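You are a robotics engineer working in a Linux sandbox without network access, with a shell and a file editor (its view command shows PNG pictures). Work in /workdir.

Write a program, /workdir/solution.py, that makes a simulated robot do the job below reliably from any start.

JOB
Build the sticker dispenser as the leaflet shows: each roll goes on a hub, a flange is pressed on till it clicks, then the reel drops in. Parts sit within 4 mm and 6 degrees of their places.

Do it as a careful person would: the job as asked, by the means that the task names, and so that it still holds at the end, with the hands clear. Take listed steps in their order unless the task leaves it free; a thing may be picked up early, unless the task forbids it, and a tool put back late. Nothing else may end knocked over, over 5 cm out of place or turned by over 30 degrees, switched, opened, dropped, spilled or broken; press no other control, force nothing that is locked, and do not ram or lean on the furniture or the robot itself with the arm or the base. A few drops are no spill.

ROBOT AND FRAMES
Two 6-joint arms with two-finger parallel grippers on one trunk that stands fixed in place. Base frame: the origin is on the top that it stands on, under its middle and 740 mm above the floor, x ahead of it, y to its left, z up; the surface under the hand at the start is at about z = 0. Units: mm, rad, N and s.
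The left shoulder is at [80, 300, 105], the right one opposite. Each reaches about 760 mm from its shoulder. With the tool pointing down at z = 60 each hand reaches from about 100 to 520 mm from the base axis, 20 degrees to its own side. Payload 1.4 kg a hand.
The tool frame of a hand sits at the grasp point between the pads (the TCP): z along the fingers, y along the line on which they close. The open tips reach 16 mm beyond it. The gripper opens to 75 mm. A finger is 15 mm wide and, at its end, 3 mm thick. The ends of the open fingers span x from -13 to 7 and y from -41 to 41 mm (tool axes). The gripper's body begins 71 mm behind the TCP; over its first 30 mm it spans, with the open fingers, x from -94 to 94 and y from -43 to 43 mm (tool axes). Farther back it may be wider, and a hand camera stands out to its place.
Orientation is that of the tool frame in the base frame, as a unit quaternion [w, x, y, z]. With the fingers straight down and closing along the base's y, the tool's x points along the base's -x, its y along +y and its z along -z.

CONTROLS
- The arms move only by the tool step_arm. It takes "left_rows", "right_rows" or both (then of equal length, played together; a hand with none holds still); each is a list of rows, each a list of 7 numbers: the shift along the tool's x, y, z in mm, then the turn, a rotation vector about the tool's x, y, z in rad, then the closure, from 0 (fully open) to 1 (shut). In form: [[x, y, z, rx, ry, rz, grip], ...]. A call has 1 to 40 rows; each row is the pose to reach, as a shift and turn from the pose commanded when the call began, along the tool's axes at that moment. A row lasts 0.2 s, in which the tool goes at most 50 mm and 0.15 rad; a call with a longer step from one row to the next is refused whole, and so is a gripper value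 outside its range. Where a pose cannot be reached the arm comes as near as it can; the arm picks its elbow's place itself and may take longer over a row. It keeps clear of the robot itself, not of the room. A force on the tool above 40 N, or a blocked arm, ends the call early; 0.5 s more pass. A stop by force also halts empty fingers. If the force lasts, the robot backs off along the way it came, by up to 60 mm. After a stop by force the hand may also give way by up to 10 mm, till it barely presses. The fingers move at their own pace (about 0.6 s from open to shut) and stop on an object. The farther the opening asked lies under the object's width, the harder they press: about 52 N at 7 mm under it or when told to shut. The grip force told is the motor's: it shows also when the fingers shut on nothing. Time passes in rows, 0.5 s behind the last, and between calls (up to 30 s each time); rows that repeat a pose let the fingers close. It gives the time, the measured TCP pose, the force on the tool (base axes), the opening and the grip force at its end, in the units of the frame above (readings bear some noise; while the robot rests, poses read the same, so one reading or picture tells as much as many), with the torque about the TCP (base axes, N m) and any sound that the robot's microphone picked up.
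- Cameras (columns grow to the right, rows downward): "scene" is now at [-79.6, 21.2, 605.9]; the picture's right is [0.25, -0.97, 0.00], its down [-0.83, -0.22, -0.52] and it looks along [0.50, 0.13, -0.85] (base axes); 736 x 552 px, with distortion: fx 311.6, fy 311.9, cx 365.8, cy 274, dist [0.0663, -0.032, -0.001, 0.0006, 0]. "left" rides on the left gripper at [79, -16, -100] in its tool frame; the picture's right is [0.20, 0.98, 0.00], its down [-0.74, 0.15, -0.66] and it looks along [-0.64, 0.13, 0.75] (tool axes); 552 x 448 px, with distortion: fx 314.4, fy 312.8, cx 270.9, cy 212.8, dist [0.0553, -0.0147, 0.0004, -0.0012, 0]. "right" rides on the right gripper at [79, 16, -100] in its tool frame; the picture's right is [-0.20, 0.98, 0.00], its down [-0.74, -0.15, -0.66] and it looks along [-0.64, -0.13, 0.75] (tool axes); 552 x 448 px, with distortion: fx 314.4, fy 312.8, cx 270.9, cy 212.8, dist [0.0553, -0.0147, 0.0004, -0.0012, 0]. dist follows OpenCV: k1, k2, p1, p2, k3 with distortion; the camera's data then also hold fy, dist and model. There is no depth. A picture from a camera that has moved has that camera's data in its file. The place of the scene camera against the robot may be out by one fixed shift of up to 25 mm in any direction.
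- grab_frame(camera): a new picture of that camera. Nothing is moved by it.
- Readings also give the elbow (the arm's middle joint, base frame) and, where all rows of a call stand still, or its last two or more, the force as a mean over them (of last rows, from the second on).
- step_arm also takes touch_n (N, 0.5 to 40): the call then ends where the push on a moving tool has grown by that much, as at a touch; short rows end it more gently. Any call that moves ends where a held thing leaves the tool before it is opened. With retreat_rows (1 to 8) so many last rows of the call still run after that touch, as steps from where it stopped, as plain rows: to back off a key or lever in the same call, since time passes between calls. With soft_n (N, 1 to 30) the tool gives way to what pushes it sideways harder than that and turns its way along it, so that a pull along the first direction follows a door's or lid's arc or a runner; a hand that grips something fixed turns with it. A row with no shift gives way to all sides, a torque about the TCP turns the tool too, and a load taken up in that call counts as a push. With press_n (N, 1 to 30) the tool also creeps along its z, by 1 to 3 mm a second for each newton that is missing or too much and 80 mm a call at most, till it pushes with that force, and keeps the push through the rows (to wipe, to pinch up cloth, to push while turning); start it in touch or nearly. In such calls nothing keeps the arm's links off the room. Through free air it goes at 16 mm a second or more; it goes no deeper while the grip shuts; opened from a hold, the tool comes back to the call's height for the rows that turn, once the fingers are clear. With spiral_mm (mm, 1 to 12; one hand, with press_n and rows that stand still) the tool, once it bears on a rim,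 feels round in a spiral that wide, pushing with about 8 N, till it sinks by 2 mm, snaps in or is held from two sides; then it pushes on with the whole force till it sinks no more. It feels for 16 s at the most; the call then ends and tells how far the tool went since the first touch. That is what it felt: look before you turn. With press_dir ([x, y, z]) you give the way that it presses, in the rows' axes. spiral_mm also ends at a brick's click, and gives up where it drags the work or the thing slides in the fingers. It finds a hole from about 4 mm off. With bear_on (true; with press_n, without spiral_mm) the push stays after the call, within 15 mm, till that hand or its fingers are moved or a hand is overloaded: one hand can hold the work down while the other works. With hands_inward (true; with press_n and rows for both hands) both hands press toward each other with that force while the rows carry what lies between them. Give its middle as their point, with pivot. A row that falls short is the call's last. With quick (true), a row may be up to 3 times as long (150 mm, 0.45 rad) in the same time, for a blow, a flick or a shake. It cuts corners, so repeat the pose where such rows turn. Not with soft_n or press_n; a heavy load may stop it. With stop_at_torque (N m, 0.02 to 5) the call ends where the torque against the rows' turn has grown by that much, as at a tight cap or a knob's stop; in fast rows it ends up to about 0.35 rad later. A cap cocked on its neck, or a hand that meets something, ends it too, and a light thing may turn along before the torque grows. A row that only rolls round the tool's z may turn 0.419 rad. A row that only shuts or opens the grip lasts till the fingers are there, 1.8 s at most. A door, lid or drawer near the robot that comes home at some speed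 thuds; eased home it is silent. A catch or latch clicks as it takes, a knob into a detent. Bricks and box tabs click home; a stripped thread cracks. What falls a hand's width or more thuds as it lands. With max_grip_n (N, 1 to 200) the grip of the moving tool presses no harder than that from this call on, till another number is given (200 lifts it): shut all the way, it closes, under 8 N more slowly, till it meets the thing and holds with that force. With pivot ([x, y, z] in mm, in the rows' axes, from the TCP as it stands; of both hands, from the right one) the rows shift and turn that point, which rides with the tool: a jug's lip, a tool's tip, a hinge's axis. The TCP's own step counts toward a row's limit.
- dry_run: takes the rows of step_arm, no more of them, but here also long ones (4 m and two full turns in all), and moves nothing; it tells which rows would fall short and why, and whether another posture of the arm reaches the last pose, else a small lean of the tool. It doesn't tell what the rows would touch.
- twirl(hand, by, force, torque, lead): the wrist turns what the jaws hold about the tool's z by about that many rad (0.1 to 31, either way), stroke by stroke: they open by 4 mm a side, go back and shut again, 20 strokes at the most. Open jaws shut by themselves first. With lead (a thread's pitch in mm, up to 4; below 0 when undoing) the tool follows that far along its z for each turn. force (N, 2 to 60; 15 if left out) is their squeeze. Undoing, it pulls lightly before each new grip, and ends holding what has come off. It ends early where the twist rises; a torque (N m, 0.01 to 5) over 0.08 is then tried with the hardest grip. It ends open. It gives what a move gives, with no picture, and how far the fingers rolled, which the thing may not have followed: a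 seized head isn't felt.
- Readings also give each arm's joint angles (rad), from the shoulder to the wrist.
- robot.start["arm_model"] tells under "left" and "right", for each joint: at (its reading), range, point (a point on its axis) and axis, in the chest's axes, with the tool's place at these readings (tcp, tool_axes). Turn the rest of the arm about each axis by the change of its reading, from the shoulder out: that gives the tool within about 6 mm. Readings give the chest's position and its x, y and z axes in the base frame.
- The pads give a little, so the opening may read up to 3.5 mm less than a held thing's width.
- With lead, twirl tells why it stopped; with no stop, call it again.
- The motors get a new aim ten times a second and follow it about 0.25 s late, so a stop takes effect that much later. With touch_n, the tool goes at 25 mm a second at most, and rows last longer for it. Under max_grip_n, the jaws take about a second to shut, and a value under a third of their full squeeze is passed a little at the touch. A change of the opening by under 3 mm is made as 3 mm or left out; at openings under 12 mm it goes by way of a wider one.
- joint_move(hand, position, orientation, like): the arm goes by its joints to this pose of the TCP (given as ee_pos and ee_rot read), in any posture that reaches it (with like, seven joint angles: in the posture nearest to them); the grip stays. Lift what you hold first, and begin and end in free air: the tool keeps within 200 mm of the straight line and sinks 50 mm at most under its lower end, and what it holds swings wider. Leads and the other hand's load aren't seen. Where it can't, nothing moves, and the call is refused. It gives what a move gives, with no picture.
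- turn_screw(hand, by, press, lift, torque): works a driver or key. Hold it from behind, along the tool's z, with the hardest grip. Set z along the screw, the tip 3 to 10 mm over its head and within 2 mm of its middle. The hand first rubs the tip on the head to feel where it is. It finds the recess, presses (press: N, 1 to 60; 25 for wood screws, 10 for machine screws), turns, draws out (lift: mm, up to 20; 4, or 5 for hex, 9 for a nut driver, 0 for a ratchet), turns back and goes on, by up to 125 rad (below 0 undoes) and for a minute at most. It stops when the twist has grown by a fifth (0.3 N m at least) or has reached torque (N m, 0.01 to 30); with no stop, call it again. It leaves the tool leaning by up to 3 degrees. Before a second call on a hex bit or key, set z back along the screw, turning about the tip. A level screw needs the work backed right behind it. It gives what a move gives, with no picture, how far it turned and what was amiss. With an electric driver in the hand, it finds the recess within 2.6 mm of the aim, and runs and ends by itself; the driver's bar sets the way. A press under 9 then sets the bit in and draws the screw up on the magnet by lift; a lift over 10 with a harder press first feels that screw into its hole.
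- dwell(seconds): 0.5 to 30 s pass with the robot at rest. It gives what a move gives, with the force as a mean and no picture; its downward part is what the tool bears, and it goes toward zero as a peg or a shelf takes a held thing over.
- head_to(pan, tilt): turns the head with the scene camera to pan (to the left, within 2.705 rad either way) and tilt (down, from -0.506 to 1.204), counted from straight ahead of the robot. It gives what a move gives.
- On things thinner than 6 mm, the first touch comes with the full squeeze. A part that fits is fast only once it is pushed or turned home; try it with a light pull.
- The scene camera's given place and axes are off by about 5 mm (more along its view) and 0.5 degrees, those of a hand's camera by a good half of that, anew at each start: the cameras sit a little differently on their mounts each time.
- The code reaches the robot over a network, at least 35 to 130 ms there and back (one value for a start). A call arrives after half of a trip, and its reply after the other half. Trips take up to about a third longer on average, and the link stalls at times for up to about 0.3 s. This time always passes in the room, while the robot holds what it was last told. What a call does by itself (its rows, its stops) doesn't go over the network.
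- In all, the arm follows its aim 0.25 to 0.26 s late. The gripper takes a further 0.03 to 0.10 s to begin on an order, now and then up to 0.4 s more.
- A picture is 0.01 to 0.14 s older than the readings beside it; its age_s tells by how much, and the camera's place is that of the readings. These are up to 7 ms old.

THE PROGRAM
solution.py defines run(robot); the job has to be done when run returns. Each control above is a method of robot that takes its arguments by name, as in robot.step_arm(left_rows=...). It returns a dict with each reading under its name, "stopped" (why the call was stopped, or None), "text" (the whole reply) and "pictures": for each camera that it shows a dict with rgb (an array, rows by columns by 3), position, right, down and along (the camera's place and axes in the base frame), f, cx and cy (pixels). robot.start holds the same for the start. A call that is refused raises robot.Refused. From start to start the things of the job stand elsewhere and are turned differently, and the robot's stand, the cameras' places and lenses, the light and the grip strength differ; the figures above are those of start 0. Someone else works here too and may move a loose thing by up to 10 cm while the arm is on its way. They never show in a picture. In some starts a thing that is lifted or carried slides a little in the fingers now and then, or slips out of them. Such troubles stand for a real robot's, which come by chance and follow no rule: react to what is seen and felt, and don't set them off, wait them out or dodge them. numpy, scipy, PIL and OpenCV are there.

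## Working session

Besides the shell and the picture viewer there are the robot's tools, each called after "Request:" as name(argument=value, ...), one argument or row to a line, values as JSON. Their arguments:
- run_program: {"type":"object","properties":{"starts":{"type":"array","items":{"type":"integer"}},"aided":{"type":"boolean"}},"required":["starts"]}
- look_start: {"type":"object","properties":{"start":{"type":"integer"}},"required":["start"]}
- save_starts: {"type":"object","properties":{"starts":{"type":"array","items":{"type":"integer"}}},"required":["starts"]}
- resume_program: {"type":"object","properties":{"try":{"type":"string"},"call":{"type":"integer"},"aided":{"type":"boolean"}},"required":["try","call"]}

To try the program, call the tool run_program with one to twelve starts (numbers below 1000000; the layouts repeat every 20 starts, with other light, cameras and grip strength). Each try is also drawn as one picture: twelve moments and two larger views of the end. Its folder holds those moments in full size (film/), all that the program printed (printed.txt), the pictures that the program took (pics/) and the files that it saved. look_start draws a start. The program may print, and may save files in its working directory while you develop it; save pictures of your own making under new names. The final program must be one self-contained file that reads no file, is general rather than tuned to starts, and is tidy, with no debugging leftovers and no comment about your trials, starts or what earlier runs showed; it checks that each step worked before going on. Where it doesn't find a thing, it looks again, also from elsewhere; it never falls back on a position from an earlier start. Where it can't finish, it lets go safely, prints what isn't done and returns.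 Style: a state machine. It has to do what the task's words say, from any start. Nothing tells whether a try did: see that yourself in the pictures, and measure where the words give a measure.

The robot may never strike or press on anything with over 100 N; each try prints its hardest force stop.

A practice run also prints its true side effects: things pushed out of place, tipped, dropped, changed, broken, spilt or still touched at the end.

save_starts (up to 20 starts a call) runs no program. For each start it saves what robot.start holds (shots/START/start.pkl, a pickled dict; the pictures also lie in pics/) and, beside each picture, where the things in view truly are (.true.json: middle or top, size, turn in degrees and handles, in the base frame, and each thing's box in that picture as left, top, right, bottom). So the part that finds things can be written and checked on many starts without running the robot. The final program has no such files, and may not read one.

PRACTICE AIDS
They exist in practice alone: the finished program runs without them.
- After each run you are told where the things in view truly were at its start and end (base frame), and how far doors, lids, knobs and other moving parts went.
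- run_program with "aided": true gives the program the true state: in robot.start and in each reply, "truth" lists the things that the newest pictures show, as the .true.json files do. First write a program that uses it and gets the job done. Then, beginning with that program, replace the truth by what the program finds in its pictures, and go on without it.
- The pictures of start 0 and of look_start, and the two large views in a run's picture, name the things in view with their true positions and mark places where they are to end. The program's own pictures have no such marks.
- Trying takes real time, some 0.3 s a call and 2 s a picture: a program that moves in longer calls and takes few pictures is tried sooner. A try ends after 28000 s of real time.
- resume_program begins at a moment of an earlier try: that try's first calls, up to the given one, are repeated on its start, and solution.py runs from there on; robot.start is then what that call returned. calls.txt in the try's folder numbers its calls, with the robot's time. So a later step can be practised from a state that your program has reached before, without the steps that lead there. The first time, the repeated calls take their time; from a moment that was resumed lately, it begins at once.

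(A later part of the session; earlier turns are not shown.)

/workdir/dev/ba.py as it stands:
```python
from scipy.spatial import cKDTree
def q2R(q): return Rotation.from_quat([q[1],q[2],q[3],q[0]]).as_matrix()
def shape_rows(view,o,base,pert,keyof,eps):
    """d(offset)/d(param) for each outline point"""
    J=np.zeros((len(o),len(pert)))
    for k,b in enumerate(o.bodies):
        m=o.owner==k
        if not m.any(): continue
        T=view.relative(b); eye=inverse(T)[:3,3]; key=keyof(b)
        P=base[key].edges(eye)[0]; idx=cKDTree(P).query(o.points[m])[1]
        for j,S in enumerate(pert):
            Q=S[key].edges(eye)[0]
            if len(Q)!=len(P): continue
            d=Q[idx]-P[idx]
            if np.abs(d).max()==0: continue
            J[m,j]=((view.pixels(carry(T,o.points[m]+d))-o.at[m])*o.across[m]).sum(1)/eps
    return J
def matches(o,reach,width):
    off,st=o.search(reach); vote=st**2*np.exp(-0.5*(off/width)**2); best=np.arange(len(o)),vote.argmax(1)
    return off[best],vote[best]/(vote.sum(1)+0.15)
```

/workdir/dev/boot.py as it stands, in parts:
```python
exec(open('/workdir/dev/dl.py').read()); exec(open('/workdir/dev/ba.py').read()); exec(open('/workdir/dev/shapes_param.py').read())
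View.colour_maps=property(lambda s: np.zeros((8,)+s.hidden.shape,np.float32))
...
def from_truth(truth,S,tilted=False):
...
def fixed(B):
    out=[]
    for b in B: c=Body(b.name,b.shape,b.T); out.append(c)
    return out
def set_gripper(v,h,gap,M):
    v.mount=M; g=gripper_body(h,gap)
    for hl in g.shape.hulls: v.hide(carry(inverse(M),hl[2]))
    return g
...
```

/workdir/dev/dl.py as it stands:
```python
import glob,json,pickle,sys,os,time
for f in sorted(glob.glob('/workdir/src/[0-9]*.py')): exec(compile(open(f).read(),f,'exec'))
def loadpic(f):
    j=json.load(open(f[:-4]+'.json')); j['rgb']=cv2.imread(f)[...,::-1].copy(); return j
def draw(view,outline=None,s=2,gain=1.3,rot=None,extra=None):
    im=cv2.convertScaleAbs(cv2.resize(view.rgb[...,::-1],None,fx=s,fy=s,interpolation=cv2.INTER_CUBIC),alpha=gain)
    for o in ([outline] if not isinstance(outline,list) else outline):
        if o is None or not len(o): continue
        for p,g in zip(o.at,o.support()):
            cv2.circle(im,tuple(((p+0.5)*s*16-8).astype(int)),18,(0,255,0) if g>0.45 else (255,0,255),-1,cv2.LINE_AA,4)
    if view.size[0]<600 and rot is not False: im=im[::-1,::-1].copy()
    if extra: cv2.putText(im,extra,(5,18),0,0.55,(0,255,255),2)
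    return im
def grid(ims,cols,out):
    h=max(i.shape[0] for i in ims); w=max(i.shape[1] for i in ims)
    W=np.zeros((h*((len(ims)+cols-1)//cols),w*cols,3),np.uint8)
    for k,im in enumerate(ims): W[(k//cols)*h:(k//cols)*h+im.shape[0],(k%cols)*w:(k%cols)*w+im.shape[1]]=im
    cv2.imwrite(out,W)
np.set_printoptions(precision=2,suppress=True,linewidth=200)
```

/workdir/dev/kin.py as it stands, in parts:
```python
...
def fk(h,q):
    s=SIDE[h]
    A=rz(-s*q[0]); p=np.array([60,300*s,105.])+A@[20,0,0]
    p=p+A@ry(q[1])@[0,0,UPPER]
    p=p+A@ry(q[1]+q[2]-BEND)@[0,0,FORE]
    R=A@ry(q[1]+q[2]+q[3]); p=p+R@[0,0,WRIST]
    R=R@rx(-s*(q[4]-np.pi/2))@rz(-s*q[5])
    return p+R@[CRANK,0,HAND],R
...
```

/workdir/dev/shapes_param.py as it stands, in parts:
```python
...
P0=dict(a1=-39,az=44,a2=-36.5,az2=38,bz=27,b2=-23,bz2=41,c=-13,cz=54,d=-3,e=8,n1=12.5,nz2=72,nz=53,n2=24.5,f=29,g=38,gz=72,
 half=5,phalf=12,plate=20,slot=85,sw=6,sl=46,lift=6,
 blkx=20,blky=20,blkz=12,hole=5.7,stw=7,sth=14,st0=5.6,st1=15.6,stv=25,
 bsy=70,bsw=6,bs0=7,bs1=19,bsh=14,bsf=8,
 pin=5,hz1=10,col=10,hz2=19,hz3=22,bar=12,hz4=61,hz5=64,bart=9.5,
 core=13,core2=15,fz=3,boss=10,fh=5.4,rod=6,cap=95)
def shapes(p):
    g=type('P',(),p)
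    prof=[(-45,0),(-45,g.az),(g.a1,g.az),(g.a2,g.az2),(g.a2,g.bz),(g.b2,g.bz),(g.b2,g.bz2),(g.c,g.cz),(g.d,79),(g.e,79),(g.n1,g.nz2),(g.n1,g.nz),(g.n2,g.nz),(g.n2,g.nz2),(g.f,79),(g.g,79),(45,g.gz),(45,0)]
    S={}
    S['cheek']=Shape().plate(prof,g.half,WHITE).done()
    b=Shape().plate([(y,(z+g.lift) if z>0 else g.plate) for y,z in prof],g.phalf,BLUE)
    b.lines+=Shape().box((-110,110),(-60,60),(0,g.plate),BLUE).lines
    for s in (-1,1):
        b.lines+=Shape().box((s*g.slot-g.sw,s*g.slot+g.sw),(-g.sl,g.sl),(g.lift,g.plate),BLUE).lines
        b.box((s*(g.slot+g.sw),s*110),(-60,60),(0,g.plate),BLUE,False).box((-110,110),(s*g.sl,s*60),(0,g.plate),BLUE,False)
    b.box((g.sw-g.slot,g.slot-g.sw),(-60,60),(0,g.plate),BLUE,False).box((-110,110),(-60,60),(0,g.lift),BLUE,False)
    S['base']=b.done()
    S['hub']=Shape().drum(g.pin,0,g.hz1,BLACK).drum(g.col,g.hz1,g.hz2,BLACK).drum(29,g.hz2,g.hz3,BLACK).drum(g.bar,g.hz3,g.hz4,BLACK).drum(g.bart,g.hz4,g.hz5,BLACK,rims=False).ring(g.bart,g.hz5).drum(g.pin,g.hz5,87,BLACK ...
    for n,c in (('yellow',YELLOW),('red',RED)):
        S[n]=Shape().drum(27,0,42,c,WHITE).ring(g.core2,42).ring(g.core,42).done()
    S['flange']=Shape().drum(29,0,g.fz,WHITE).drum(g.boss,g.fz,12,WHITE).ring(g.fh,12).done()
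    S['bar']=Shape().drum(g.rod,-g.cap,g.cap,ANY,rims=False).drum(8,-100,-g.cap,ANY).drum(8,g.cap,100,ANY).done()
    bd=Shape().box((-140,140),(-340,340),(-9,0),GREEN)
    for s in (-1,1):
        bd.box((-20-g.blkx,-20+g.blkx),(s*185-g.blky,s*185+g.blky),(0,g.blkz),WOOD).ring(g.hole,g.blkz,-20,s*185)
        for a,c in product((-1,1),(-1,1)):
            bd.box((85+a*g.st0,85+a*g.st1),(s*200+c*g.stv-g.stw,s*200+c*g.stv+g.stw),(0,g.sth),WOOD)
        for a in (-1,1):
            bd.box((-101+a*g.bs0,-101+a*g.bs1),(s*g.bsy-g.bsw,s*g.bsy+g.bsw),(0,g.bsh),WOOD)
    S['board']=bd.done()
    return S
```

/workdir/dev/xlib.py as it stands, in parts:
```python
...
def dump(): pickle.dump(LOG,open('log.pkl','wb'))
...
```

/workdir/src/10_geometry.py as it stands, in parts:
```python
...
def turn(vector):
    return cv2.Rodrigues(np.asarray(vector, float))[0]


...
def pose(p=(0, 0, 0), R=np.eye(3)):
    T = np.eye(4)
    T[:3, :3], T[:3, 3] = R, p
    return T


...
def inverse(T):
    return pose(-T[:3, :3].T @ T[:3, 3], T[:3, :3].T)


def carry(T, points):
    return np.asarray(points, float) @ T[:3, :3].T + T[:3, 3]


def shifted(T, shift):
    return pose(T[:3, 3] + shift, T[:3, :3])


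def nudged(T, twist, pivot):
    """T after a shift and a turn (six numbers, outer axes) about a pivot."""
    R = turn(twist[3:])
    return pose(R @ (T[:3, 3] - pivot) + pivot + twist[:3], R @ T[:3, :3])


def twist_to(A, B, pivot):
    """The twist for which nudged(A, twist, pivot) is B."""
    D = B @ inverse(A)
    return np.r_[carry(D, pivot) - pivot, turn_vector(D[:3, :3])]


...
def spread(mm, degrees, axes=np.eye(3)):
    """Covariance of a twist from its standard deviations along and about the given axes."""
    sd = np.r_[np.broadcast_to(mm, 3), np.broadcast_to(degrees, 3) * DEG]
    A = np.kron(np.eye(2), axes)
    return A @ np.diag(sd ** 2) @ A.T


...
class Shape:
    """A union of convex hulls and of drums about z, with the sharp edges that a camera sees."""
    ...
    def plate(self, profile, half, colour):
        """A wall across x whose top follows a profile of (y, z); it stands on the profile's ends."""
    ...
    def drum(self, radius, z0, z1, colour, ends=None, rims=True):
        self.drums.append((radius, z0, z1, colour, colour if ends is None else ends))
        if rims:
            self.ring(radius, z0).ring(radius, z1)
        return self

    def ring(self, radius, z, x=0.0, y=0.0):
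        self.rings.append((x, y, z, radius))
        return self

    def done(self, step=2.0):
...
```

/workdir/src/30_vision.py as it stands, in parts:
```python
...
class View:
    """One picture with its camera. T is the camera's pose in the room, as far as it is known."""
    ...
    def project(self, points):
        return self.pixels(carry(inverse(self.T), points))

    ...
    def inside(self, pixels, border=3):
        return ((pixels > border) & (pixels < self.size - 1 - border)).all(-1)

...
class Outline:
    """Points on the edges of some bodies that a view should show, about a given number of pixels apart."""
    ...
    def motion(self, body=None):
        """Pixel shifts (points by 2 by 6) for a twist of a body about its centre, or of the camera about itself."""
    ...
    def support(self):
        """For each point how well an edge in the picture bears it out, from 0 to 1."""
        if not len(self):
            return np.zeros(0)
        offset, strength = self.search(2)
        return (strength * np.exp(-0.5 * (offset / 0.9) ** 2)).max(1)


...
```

View /workdir/pics/a.png

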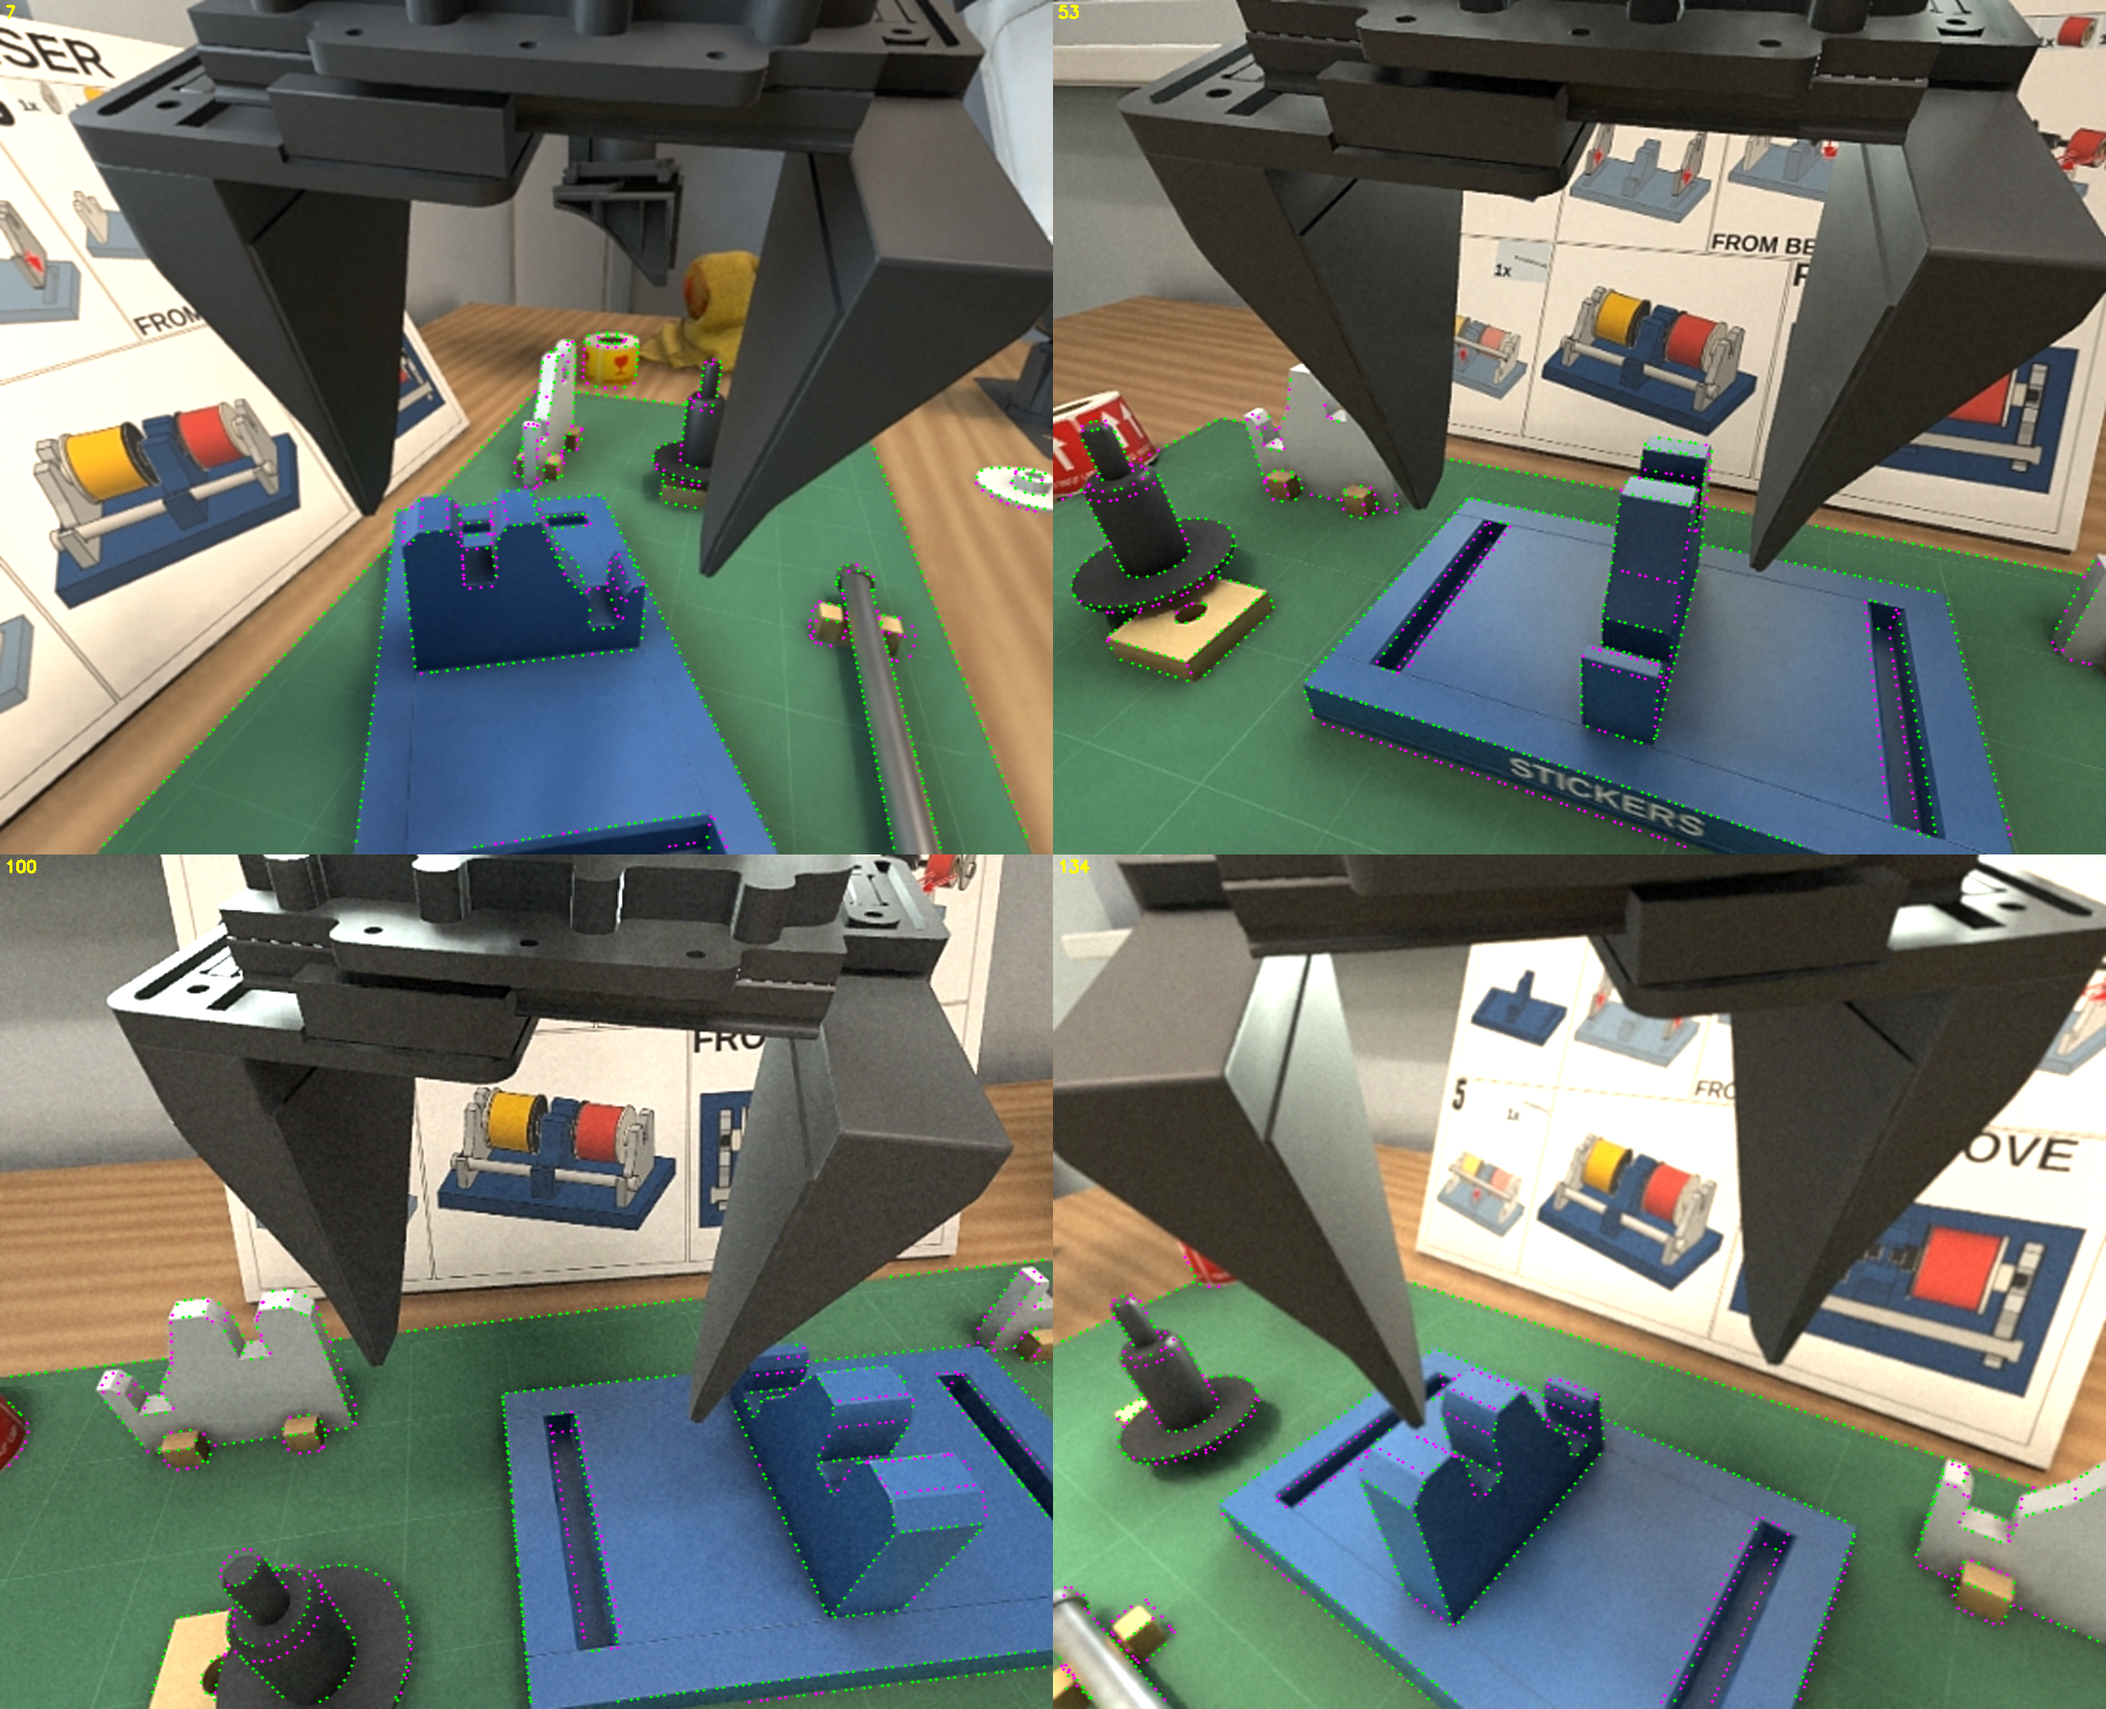

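```bash
cd /workdir; python3 - <<'E'
s=open('dev/shapes_param.py').read()
s=s.replace("slot=85,sw=6,","si=77.5,so=90.5,bz0=1,bdz=0,bdx=140,bdy=340,blx=-20,bly=185,stx=85,sty=200,bsx=-101,").replace("bsy=70,bsw=6,bs0=7,bs1=19,bsh=14","bsy=68,bsw=6,bs0=6.5,bs1=16,bsh=14")
s=s.replace("(s*g.slot-g.sw,s*g.slot+g.sw)","(s*g.si,s*g.so)").replace("s*(g.slot+g.sw)","s*g.so").replace("(g.sw-g.slot,g.slot-g.sw)","(-g.si,g.si)")
s=s.replace("b.lines+=Shape().box((-110,110),(-60,60),(0,g.plate),BLUE)","b.lines+=Shape().box((-110,110),(-60,60),(g.bz0,g.plate),BLUE)")
s=s.replace("(-140,140),(-340,340),(-9,0)","(-g.bdx,g.bdx),(-g.bdy,g.bdy),(-9,g.bdz)")
s=s.replace("(-20-g.blkx,-20+g.blkx),(s*185-g.blky,s*185+g.blky)","(g.blx-g.blkx,g.blx+g.blkx),(s*g.bly-g.blky,s*g.bly+g.blky)").replace("g.blkz,-20,s*185","g.blkz,g.blx,s*g.bly")
s=s.replace("(85+a*g.st0,85+a*g.st1),(s*200+c*g.stv-g.stw,s*200+c*g.stv+g.stw)","(g.stx+a*g.st0,g.stx+a*g.st1),(s*g.sty+c*g.stv-g.stw,s*g.sty+c*g.stv+g.stw)").replace("(-101+a*g.bs0,-101+a*g.bs1)","(g.bsx+a*g.bs0,g.bsx+a*g.bs1)")
# own profile for the pillar
s=s.replace("    b=Shape().plate([(y,(z+g.lift) if z>0 else g.plate) for y,z in prof],g.phalf,BLUE)",
"    pp=[(-g.Pw,0),(-g.Pw,g.Paz),(g.Pa1,g.Paz),(g.Pa2,g.Paz2),(g.Pa2,g.Pbz),(g.Pb2,g.Pbz),(g.Pb2,g.Pbz2),(g.Pc,g.Pcz),(g.Pd,79),(g.Pe,79),(g.Pn1,g.Pnz2),(g.Pn1,g.Pnz),(g.Pn2,g.Pnz),(g.Pn2,g.Pnz2),(g.Pf,79),(g.Pg,79),(g.Pw,g.Pgz),(g.Pw,0)]\n    b=Shape().plate([(y,(z+6) if z>0 else g.plate) for y,z in pp],g.phalf,BLUE)")
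s=s.replace("def shapes(p):","P0.update({'P'+k:P0[k] for k in 'a1 az a2 az2 bz b2 bz2 c cz d e n1 nz2 nz n2 f g gz'.split()},Pw=45)\ndef shapes(p):")
open('dev/shapes_param.py','w').write(s)
E
cat > dev/ba2.py <<'E'
__name__='x'
exec(open('/workdir/dev/boot.py').read())
D=pickle.load(open('dev/views.pkl','rb'))
P=dict(P0)
if os.path.exists('dev/P.json'): P.update(json.load(open('dev/P.json')))
keys=[k for k in P if k not in('bsf',)]
S=shapes(P)
BS={s:from_truth([d for d in D if d['s']==s][0]['truth'],S) for s in (19,11,17)}
off={};n=len(keys)
for s in BS:
    for b in BS[s]:
        if b.cov is not None: off[b]=n; n+=6
V=[]
for d in D:
    v=View(d['pic'],d['h']); g=set_gripper(v,d['h'],75,d['M']); v.T=d['T']; del v.rgb; v.image=v.image.astype(np.float16); V.append((v,g))
for reach,width in ((4,2),(3,1.3),(3,1),(2,.8),(2,.7)):
    S=shapes(P); eps=0.02
    pert=[shapes({**P,k:P[k]+eps}) for k in keys]
    for s in BS:
        for b in BS[s]: b.shape=S[b.name]
    H=np.zeros((n,n)); r=np.zeros(n); back=[]; sup=[]
    for d,(v,g) in zip(D,V):
        v.image=v.image.astype(np.float32)
        B=BS[d['s']]; o=Outline(v,B,[g],spacing=3)
        e,w=matches(o,reach,width); sup.append(o.support().mean())
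        v.image=v.image.astype(np.float16)
        J=np.zeros((len(o),n)); J[:,:len(keys)]=shape_rows(v,o,S,pert,lambda b:b.name,eps)
        for b in B:
            if b in off: J[:,off[b]:off[b]+6]=np.einsum('ni,nij->nj',o.across,o.motion(b))
        C=np.einsum('ni,nij->nj',o.across,o.motion(None)); w=w/2
        A=(C.T*w)@C+np.linalg.inv(spread(6,3)); X=(C.T*w)@J; c=C.T@(w*e); Ai=np.linalg.inv(A)
        H+=(J.T*w)@J-X.T@Ai@X; r+=J.T@(w*e)-X.T@Ai@c; back.append((Ai,X,c))
    for i,k in enumerate(keys): H[i,i]+=1/1.5**2
    for b,i in off.items():
        W=np.linalg.inv(b.cov); H[i:i+6,i:i+6]+=W; r[i:i+6]+=W@twist_to(b.T,b.home,b.centre)
    x=np.linalg.solve(H,r); sd=np.sqrt(np.diag(np.linalg.inv(H)))
    for i,k in enumerate(keys): P[k]+=x[i]*1.3
    for b,i in off.items(): b.T=nudged(b.T,x[i:i+6],b.centre)
    for (v,g),(Ai,X,c) in zip(V,back): v.T=nudged(v.T,Ai@(c-X@x),v.T[:3,3])
    print(np.mean(sup),flush=True)
print(' '.join('%s=%.2f(%.2f)'%(k,P[k],sd[i]) for i,k in enumerate(keys)))
json.dump(P,open('dev/P.json','w'))
for d,(v,g) in zip(D,V): d['T']=v.T
pickle.dump(D,open('dev/views.pkl','wb'))
for b in off: print(b.name,twist_to(b.home,b.T,b.centre)*[1,1,1,57,57,57])
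E
time python3 dev/ba2.py
```

```text
0.5843027894739803
0.6789252741081893
0.7082123459204362
0.7179298806450635
0.7210284195898693
a1=-39.52(1.50) az=45.75(0.07) a2=-36.65(0.05) az2=40.81(0.16) bz=27.60(0.06) b2=-23.49(0.05) bz2=40.80(0.13) c=-13.29(0.17) cz=54.79(0.34) d=-3.97(0.07) e=8.57(0.09) n1=12.41(0.05) nz2=71.44(0.17) nz=53.68(0.07) n2=23.65(0.05) f=27.51(0.09) g=39.13(0.10) gz=72.89(0.12) half=4.83(0.02) phalf=11.87(0.02) plate=19.82(0.02) si=80.48(0.02) so=93.61(0.02) bz0=1.96(0.04) bdz=-0.56(0.04) bdx=139.93(0.03) bdy=340.29(0.06) blx=-20.05(0.04) bly=185.14(0.04) stx=85.14(0.10) sty=200.19(0.03) bsx=-100.14(0.04) sl=45.49(0.04) lift=3.26(0.07) blkx=19.89(0.03) blky=19.89(0.03) blkz=11.86(0.05) hole=5.39(1.50) stw=6.75(1.50) sth=13.09(0.05) st0=5.81(0.11) st1=14.59(0.09) stv=25.07(0.03) bsy=70.00(0.04) bsw=4.81(0.04) bs0=7.25(0.05) bs1=15.82(0.04) bsh=13.71(0.06) pin=4.76(0.01) hz1=13.28(0.51) col=5.72(1.21) hz2=21.87(0.03) hz3=21.86(0.03) bar=11.85(0.01) hz4=63.09(0.07) hz5=66.05(0.05) bart=9.49(0.03) core=12.97(0.05) core2=12.97(0.05) fz=2.97(0.08) boss=9.96(0.07) fh=5.40(1.50) rod=5.43(0.01) cap=94.44(1.50) Pa1=-39.40(1.50) Paz=45.93(0.06) Pa2=-37.12(0.07) Paz2=40.46(0.15) Pbz=27.54(0.09) Pb2=-23.27(0.06) Pbz2=40.79(0.09) Pc=-13.02(0.22) Pcz=55.34(0.44) Pd=-3.98(0.08) Pe=8.52(0.09) Pn1=12.28(0.09) Pnz2=70.55(0.14) Pnz=53.63(0.10) Pn2=23.86(0.09) Pf=27.43(0.09) Pg=39.06(0.09) Pgz=72.82(0.10) Pw=44.89(1.50)
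base [ 0.07 -0.06 -0.    0.   -0.    0.  ]
cheek [ 0.14  0.17  0.    0.   -0.04  0.01]
hub [-0.01  0.17 -0.   -0.   -0.    0.  ]
yellow [ 0.02 -0.44 -0.   -0.   -0.    0.  ]
cheek [ 0.07 -0.26  0.    0.   -0.07  0.  ]
hub [-0.01 -0.14 -0.   -0.   -0.   -0.  ]
red [ 0.28  0.24 -0.    0.   -0.   -0.  ]
bar [-0.62 -0.22  0.38  0.    0.    0.03]
flange [-0.22  0.32  0.    0.   -0.    0.  ]
flange [-0.   -0.07  0.    0.   -0.   -0.  ]
base [-0.01 -0.01 -0.01 -0.    0.   -0.02]
cheek [ 0.09  0.24  0.    0.   -0.04 -0.02]
hub [-0.02  0.28  0.01 -0.    0.   -0.  ]
cheek [ 0.03 -0.19 -0.    0.   -0.07  0.01]
hub [ 0.03 -0.13  0.   -0.    0.    0.  ]
bar [-0.39 -0.05  0.26  0.04  0.   -0.02]
flange [-0.1  -0.12  0.    0.   -0.   -0.  ]
base [-0.02 -0.04 -0.    0.    0.   -0.2 ]
cheek [ 0.06  0.19  0.    0.   -0.05  0.01]
hub [-0.02  0.13  0.    0.    0.    0.  ]
yellow [ 0.16 -0.46  0.   -0.   -0.    0.  ]
cheek [ 0.08 -0.18  0.    0.   -0.07  0.01]
hub [ 0.04 -0.11 -0.   -0.    0.   -0.  ]
red [ 0.12  0.46 -0.01  0.   -0.   -0.  ]
bar [-0.19 -0.01  0.18 -0.01 -0.    0.  ]
real	1m4.351s
user	1m55.079s
sys	0m1.146s
```

```bash
cd /workdir; cat > dev/t6.py <<'E'
__name__='x'
exec(open('/workdir/dev/boot.py').read())
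P=dict(P0); P.update(json.load(open('dev/P.json'))); S=shapes(P)
D=pickle.load(open('dev/views.pkl','rb'))
name=sys.argv[1]; loc=np.array(eval(sys.argv[2]),float); half=float(sys.argv[3]); dots=len(sys.argv)>4
C=[]
for k,d in enumerate(D):
    v=View(d['pic'],d['h']); g=set_gripper(v,d['h'],75,d['M']); v.T=d['T']
    for b in from_truth(d['truth'],S):
        if b.name!=name: continue
        X=carry(b.T,loc); p=v.project(X); dist=np.linalg.norm(X-v.T[:3,3]); r=half*314/dist
        if carry(inverse(v.T),X)[2]>30 and v.inside(p,r*0.7):
            x0,y0=(p-r).astype(int); m=v.hidden[max(0,y0):int(y0+2*r),max(0,x0):int(x0+2*r)].mean()
            if m<0.1: C.append((dist,k,p,r))
C.sort(key=lambda c:c[0]); ims=[]
for dist,k,p,r in C[:12]:
    d=D[k]; v=View(d['pic'],d['h']); g=set_gripper(v,d['h'],75,d['M']); v.T=d['T']
    s=200/r; A=np.array([[-s,0,200+s*p[0]],[0,-s,200+s*p[1]]])
    im=cv2.warpAffine(v.rgb[...,::-1],A,(400,400),flags=cv2.INTER_CUBIC); im=(255*(im/255.)**0.6).astype(np.uint8)
    if dots:
        o=Outline(v,fixed(from_truth(d['truth'],S)),[g],spacing=3)
        for q in o.at: cv2.circle(im,tuple((A@[*q,1]).round().astype(int)),1,(0,255,0),-1)
    cv2.putText(im,'%d %.0f'%(k,dist),(3,15),0,.5,(255,0,255),2); ims.append(im)
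grid(ims,4,'pics/a.png')
E
python3 dev/t6.py base "(87,35,18)" 28; cp pics/a.png pics/b.png; python3 dev/t6.py hub "(0,0,44)" 55
```

```text
(no output)
```

View /workdir/pics/b.png

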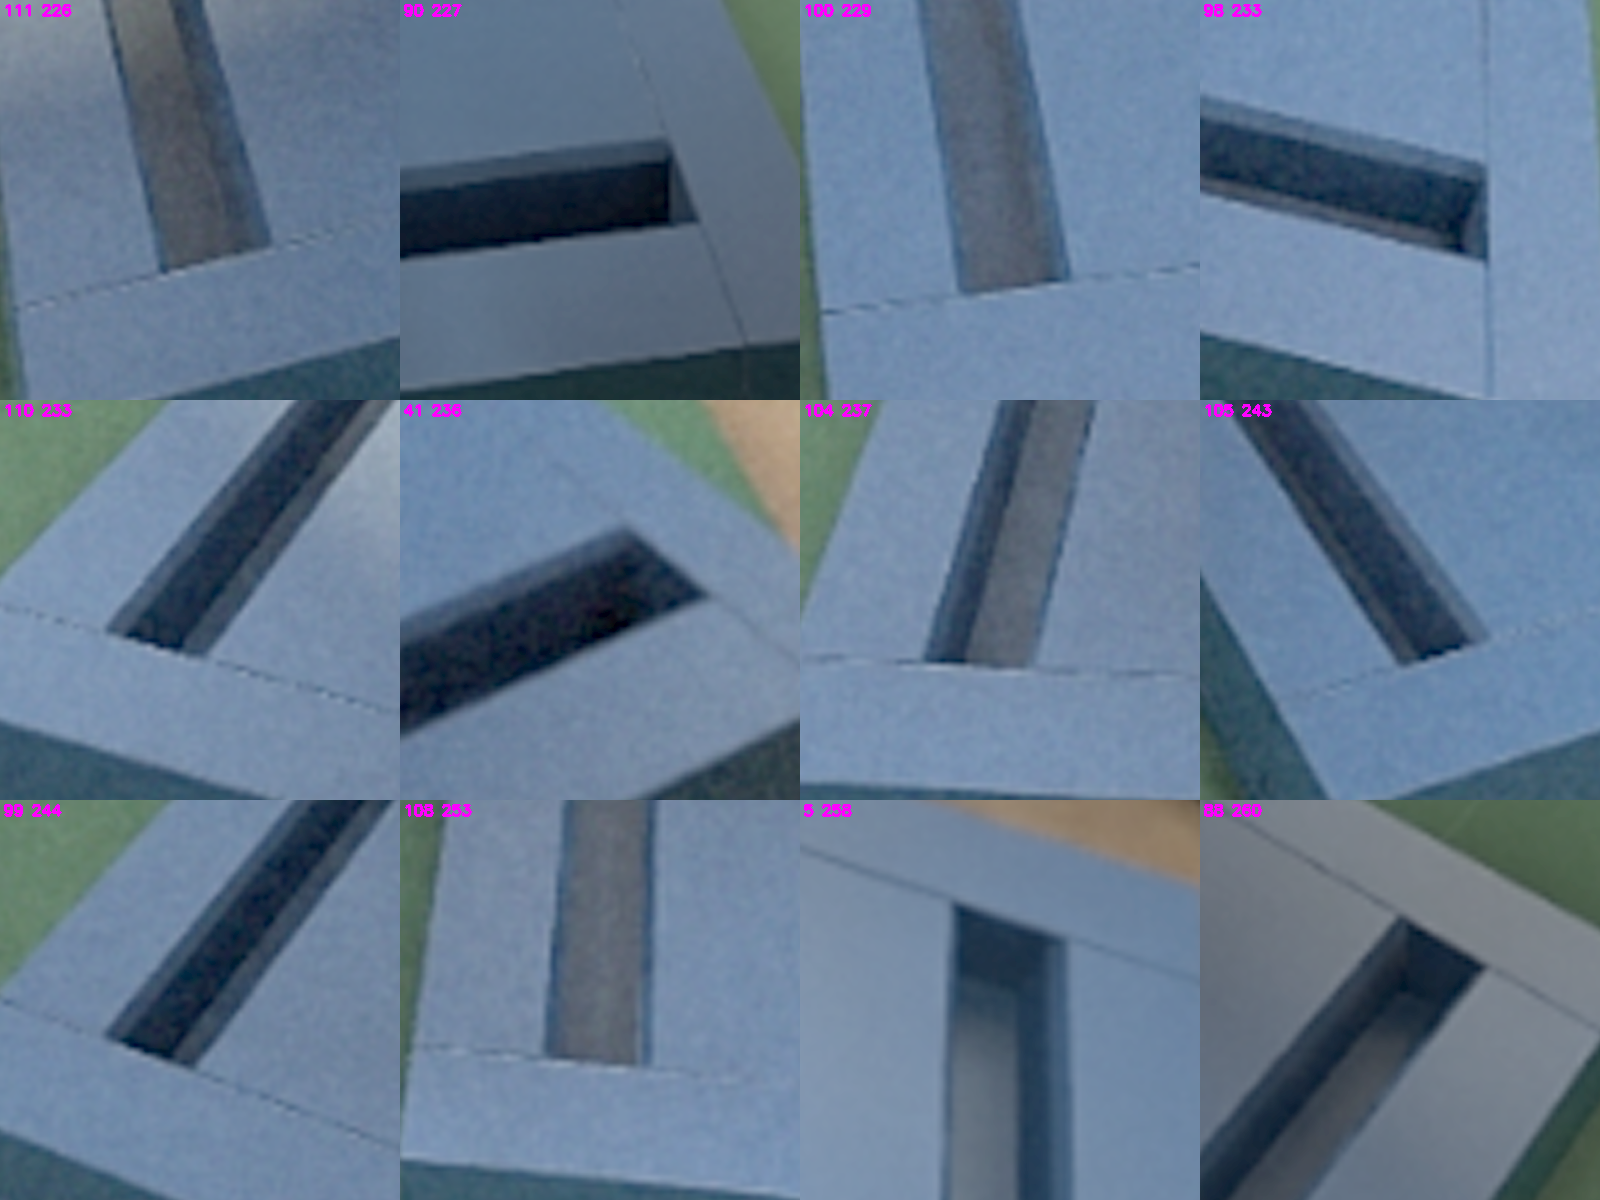

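View /workdir/pics/a.png

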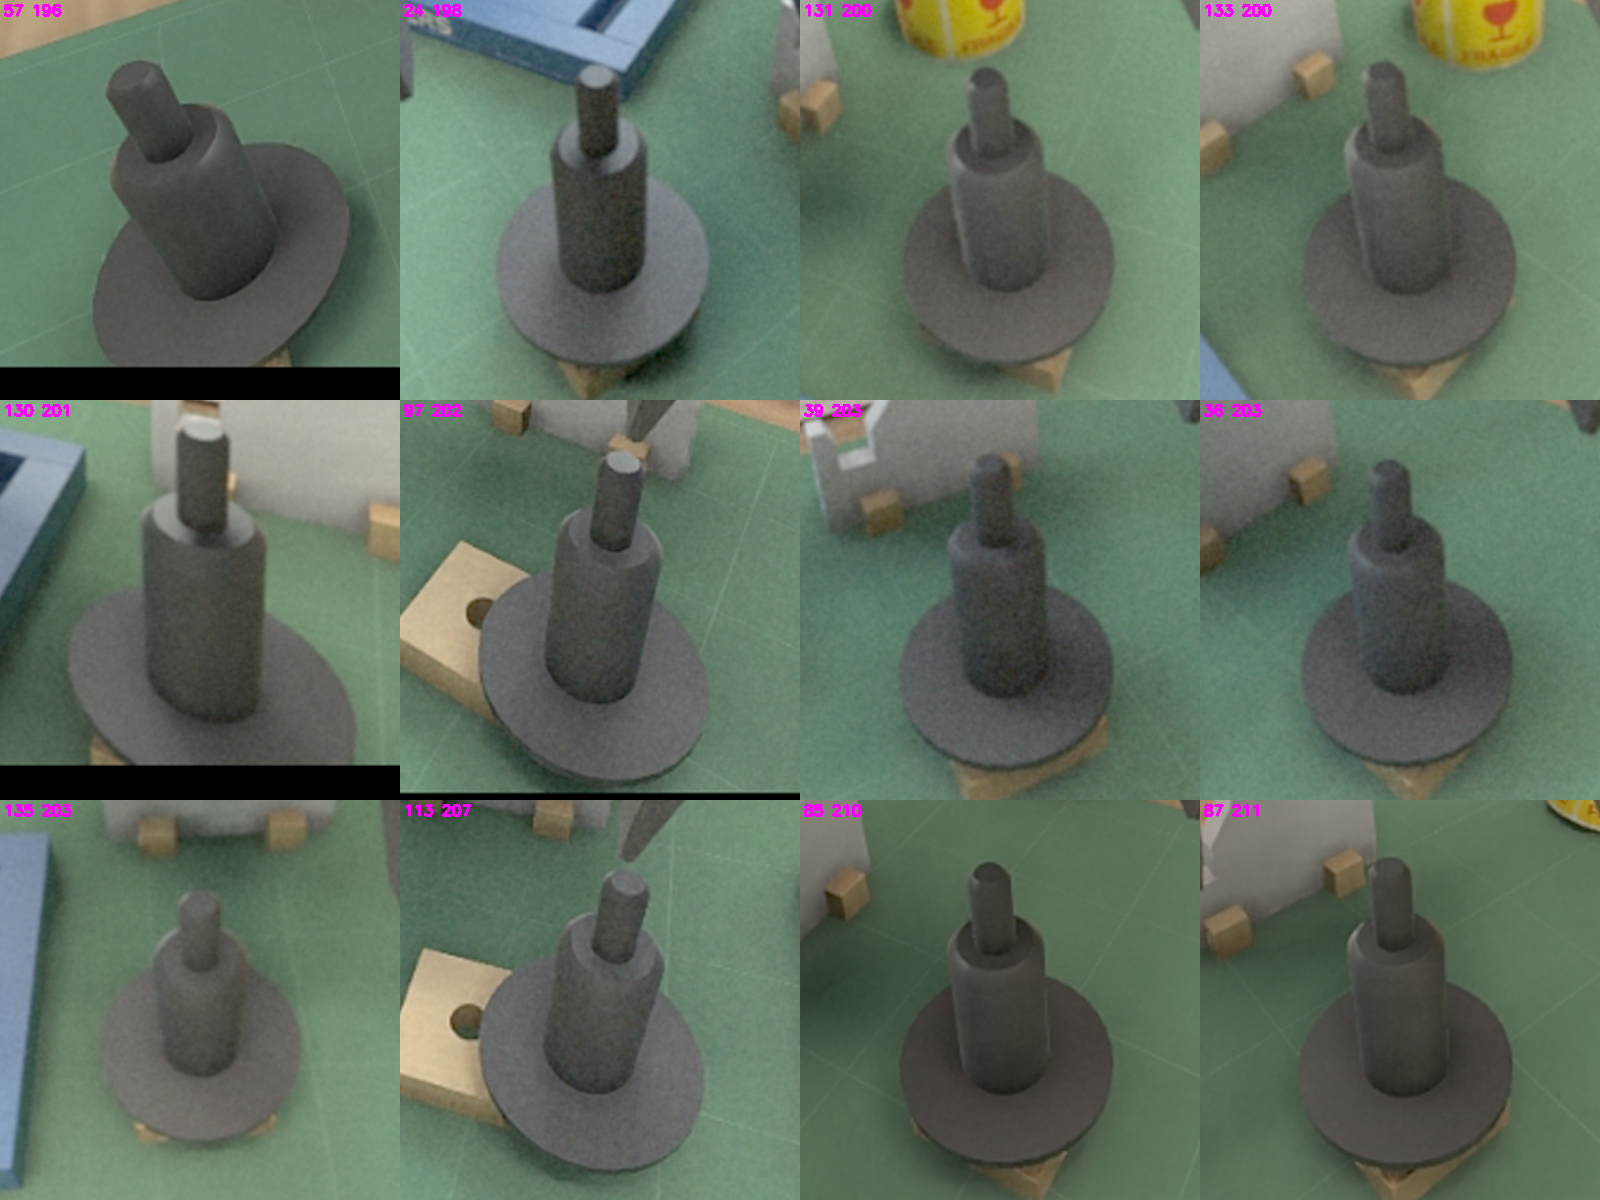

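```bash
cd /workdir; cat > src/20_parts.py <<'E'
# ---------------------------------------------------------------- the parts

BOARD_TOP, BOARD_HALF = 9.0, np.array([140.0, 340.0])
BLOCKS, BLOCK_TOP = [(-20, -185), (-20, 185)], 12.0
STANDS = [(85, -200), (85, 200)]
BAR_REST = (-100.5, 0, 14)
PROFILE = [(-45, 0), (-45, 46), (-39.5, 46), (-36.6, 41), (-36.6, 27.5), (-23.4, 27.5), (-23.4, 41), (-13.2, 55),
           (-4, 79), (8.5, 79), (12.4, 71), (12.4, 53.6), (23.6, 53.6), (23.6, 71), (27.5, 79), (39, 79),
           (45, 73), (45, 0)]
SLOT, SLOT_FLOOR, PLATE = 87.0, 6.0, 20.0
ROLL_SEAT, FLANGE_SEAT, HUB_LENGTH = 22.0, 66.0, 88.0


def board_shape():
    shape = Shape().box((-140, 140), (-340, 340), (-BOARD_TOP, -0.5), GREEN)
    for (x, y), (u, v) in zip(BLOCKS, STANDS):
        shape.box((x - 20, x + 20), (y - 20, y + 20), (0, BLOCK_TOP), WOOD).ring(5.5, BLOCK_TOP, x, y)
        for a, b in product((-1, 1), (-25, 25)):
            shape.box((u + a * 5.8, u + a * 14.6), (v + b - 6, v + b + 6), (0, 13.2), WOOD)
    for a, y in product((-1, 1), (-70, 70)):
        shape.box((-100.1 + a * 7.2, -100.1 + a * 15.8), (y - 4.9, y + 4.9), (0, 13.8), WOOD)
    return shape.done()


def base_shape():
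    """Along x from slot to slot, with the reels' notches towards +y."""
    shape = Shape().plate([(y, z + SLOT_FLOOR if z else PLATE) for y, z in PROFILE], 11.9, BLUE)
    shape.lines += Shape().box((-110, 110), (-60, 60), (2, PLATE), BLUE).lines
    for s in (-1, 1):
        rim = [(s * (SLOT + a * 6.55), b * 45.5, PLATE) for a, b in ((-1, -1), (1, -1), (1, 1), (-1, 1))]
        shape.lines += zip(rim, rim[1:] + rim[:1])
        shape.box((s * (SLOT + 6.5), s * 110), (-60, 60), (0, PLATE), BLUE, False)
        shape.box((-110, 110), (s * 45.5, s * 60), (0, PLATE), BLUE, False)
    shape.box((6.5 - SLOT, SLOT - 6.5), (-60, 60), (0, PLATE), BLUE, False)
    return shape.box((-110, 110), (-60, 60), (0, SLOT_FLOOR), BLUE, False).done()


def hub_shape():
    shape = Shape().drum(4.8, 0, 10, BLACK).drum(9.9, 10, 19, BLACK).drum(28.9, 19, ROLL_SEAT, BLACK)
    shape.drum(11.85, ROLL_SEAT, 63, BLACK).drum(9.5, 63, FLANGE_SEAT, BLACK, rims=False).ring(9.5, FLANGE_SEAT)
    return shape.drum(4.8, FLANGE_SEAT, HUB_LENGTH - 0.3, BLACK, rims=False).ring(4.2, HUB_LENGTH).done()


def roll_shape(colour):
    return Shape().drum(27, 0, 42, colour, WHITE).ring(13, 0).ring(13, 42).done()


SHAPES = {
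    'board': board_shape(), 'base': base_shape(), 'cheek': Shape().plate(PROFILE, 4.85, WHITE).done(),
    'hub': hub_shape(), 'yellow': roll_shape(YELLOW), 'red': roll_shape(RED),
    'flange': Shape().drum(29, 0, 3, WHITE).drum(10, 3, 12, WHITE).ring(5.4, 0).ring(5.4, 12).done(),
    'bar': Shape().drum(5.5, -95, 95, ANY, rims=False).drum(8, -100, -95, ANY).drum(8, 95, 100, ANY).done(),
}
E
cat > dev/armfit.py <<'E'
__name__='x'
exec(open('/workdir/dev/boot.py').read()); exec(open('/workdir/dev/kin.py').read())
from scipy.optimize import least_squares
D=pickle.load(open('dev/views.pkl','rb'))
for d in D: d.pop('pic'); d.pop('truth')
pickle.dump(D,open('dev/poses.pkl','wb'))
def FK(h,q): p,R=fk(h,q); return pose(p,R)
for s in (19,11,17):
  for h in ('left','right'):
    E=[d for d in D if d['s']==s and d['h']==h]
    def res(x,raw=False):
        out=[]
        for d in E:
            T=FK(h,d['q']+x[:6])@inverse(FK(h,d['q']))@d['Tread']
            Tt=d['T']@inverse(d['M'])
            e=twist_to(T,Tt,T[:3,3]); out.append(np.r_[e[:3],e[3:]/DEG])
        out=np.array(out)
        return out if raw else (out*[1,1,1,3,3,3]).ravel()
    r0=res(np.zeros(6),True)
    x=least_squares(res,np.zeros(6),loss='soft_l1').x; r=res(x,True)
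    print(s,h,len(E),'raw mean',r0.mean(0),'sd',r0.std(0),'\n   dq',x/DEG,'res mean',r.mean(0),'sd',r.std(0))
E
python3 dev/armfit.py
```

```text
19 left 23 raw mean [-2.27 -3.15  5.33  0.74 -3.69 -0.16] sd [1.5  4.93 2.13 1.07 0.38 0.38] 
   dq [ 1.71 -2.94  1.97 -2.24  2.15  0.96] res mean [-1.73 -0.63  0.01  0.08 -0.22  0.1 ] sd [1.68 5.27 3.68 0.29 0.32 0.14]
19 right 23 raw mean [-0.76  2.39  0.97 -1.49 -2.34  1.59] sd [1.55 1.97 1.2  0.37 0.38 0.37] 
   dq [ 1.55 -0.12  0.08 -0.6   2.48 -0.96] res mean [-0.73 -0.16 -0.13 -0.09 -0.17 -0.1 ] sd [1.61 1.77 1.16 0.29 0.24 0.18]
11 left 23 raw mean [-0.6  11.82 -6.35  1.59  4.34 -1.43] sd [2.24 5.91 3.32 1.64 0.48 0.19] 
   dq [-2.33  2.41 -1.5   3.51 -1.62 -3.55] res mean [ 1.67  0.06 -0.14 -0.07  0.14 -0.1 ] sd [1.74 4.76 3.34 0.4  0.44 0.15]
11 right 23 raw mean [-0.67 -0.46 -0.6  -1.8  -0.92  2.64] sd [1.69 1.12 1.02 0.47 0.72 0.24] 
   dq [ 0.89 -0.14  0.31 -0.21  1.3  -2.38] res mean [-0.25  0.4  -0.15 -0.15 -0.1  -0.07] sd [1.2  1.24 1.11 0.33 0.24 0.13]
17 left 23 raw mean [ 1.03 10.21 -5.98  2.93  2.77  2.04] sd [3.07 4.34 3.01 1.26 1.23 0.19] 
   dq [-1.02  2.54 -1.55  3.15  1.56  0.78] res mean [ 1.27 -0.31  0.26 -0.04 -0.01 -0.07] sd [1.35 4.16 3.43 0.44 0.3  0.18]
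17 right 23 raw mean [-3.33  1.18 -0.26  1.71 -0.07 -3.17] sd [1.82 1.39 1.68 0.58 0.63 0.37] 
   dq [-0.19 -1.08  1.18 -0.67 -0.61  3.39] res mean [-0.72 -0.19 -0.13 -0.08 -0.13 -0.05] sd [1.37 1.5  1.65 0.35 0.18 0.13]
```

```bash
cd /workdir; cat > dev/armfit.py <<'E'
exec(open('/workdir/dev/dl.py').read()); exec(open('/workdir/dev/kin.py').read())
from scipy.optimize import least_squares
D=pickle.load(open('dev/poses.pkl','rb')); MT=pickle.load(open('dev/mounts.pkl','rb'))
def FK(h,q): p,R=fk(h,q); return pose(p,R)
for s in (19,11,17):
  for h in ('left','right'):
    E=[d for d in D if d['s']==s and d['h']==h]
    def res(x,raw=False):
        out=[]
        for d in E:
            T=FK(h,d['q']+x[:6])@inverse(FK(h,d['q']))@d['Tread']@pose(x[6:9],turn(x[9:12]))
            T=shifted(T,x[12:15])
            Tt=d['T']@inverse(d['M'])
            e=twist_to(T,Tt,T[:3,3]); out.append(np.r_[e[:3],e[3:]/DEG])
        out=np.array(out)
        return out if raw else np.r_[(out*[1,1,1,3,3,3]).ravel(),x[6:9]/10,x[9:12]/DEG/.5,x[12:15]/3]
    x=least_squares(res,np.zeros(15),loss='soft_l1').x; r=res(x,True)
    print(s,h,'dq',x[:6]/DEG,'tool',x[6:9],x[9:12]/DEG,'base',x[12:15],'\n    sd',r.std(0),'mount',MT[s,h][0][:3,3],MT[s,h][1][:3,3], np.mean([np.linalg.norm(FK(h,d['q'])[:3,3]-d['Tread'][:3,3]) for d in E]))
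E
python3 dev/armfit.py
```

```text
19 left dq [ 0.38  0.01 -0.48 -3.    1.87 -0.31] tool [ 1.04 -0.25 -2.22] [ 0.02 -0.03 -0.  ] base [-14.61  -2.58  -0.89] 
    sd [0.27 0.41 0.35 0.19 0.11 0.14] mount [ 78.82 -16.52 -99.68] [  76.72  -16.32 -101.09] 0.5708521904686276
19 right dq [ 0.66  0.22  0.38 -1.38  2.22 -1.81] tool [ 0.73 -0.07 -3.9 ] [ 0.09 -0.03 -0.01] base [-4.15  2.77 -0.25] 
    sd [0.58 0.58 0.97 0.21 0.11 0.16] mount [  78.17   15.89 -101.36] [  77.75   12.72 -100.16] 0.8623591179611287
11 left dq [-0.19 -0.25  1.06  3.88 -1.33 -1.47] tool [ 1.36  0.14 -1.48] [-0.09  0.02 -0.01] base [18.74  3.31 -1.56] 
    sd [0.37 0.62 0.6  0.21 0.1  0.12] mount [ 79.1  -16.18 -99.84] [  77.02  -16.78 -100.43] 0.5640880805501339
11 right dq [ 0.13 -0.21  0.67 -0.61  1.14 -3.11] tool [ 0.36  0.21 -3.97] [ 0.05  0.01 -0.01] base [-0.98  3.56 -2.24] 
    sd [0.32 0.45 0.98 0.3  0.12 0.15] mount [  78.2    16.29 -101.05] [  80.39   15.17 -105.47] 0.6544914630441913
17 left dq [0.58 0.05 1.13 3.34 1.57 2.35] tool [ 0.51  0.12 -2.52] [-0.23 -0.26 -0.  ] base [16.56  1.33 -1.03] 
    sd [0.37 0.44 1.1  0.38 0.13 0.15] mount [ 77.09 -15.91 -97.59] [  81.65  -17.3  -107.17] 0.5187598990376712
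17 right dq [-0.3  -0.07  0.73 -1.24 -0.77  3.29] tool [-0.13  0.28 -3.93] [ 0.16 -0.14 -0.  ] base [-3.46 -2.68 -1.06] 
    sd [0.44 0.43 1.39 0.35 0.15 0.14] mount [  78.15   16.33 -101.05] [ 72.39  16.85 -94.65] 0.5905359977695426
```

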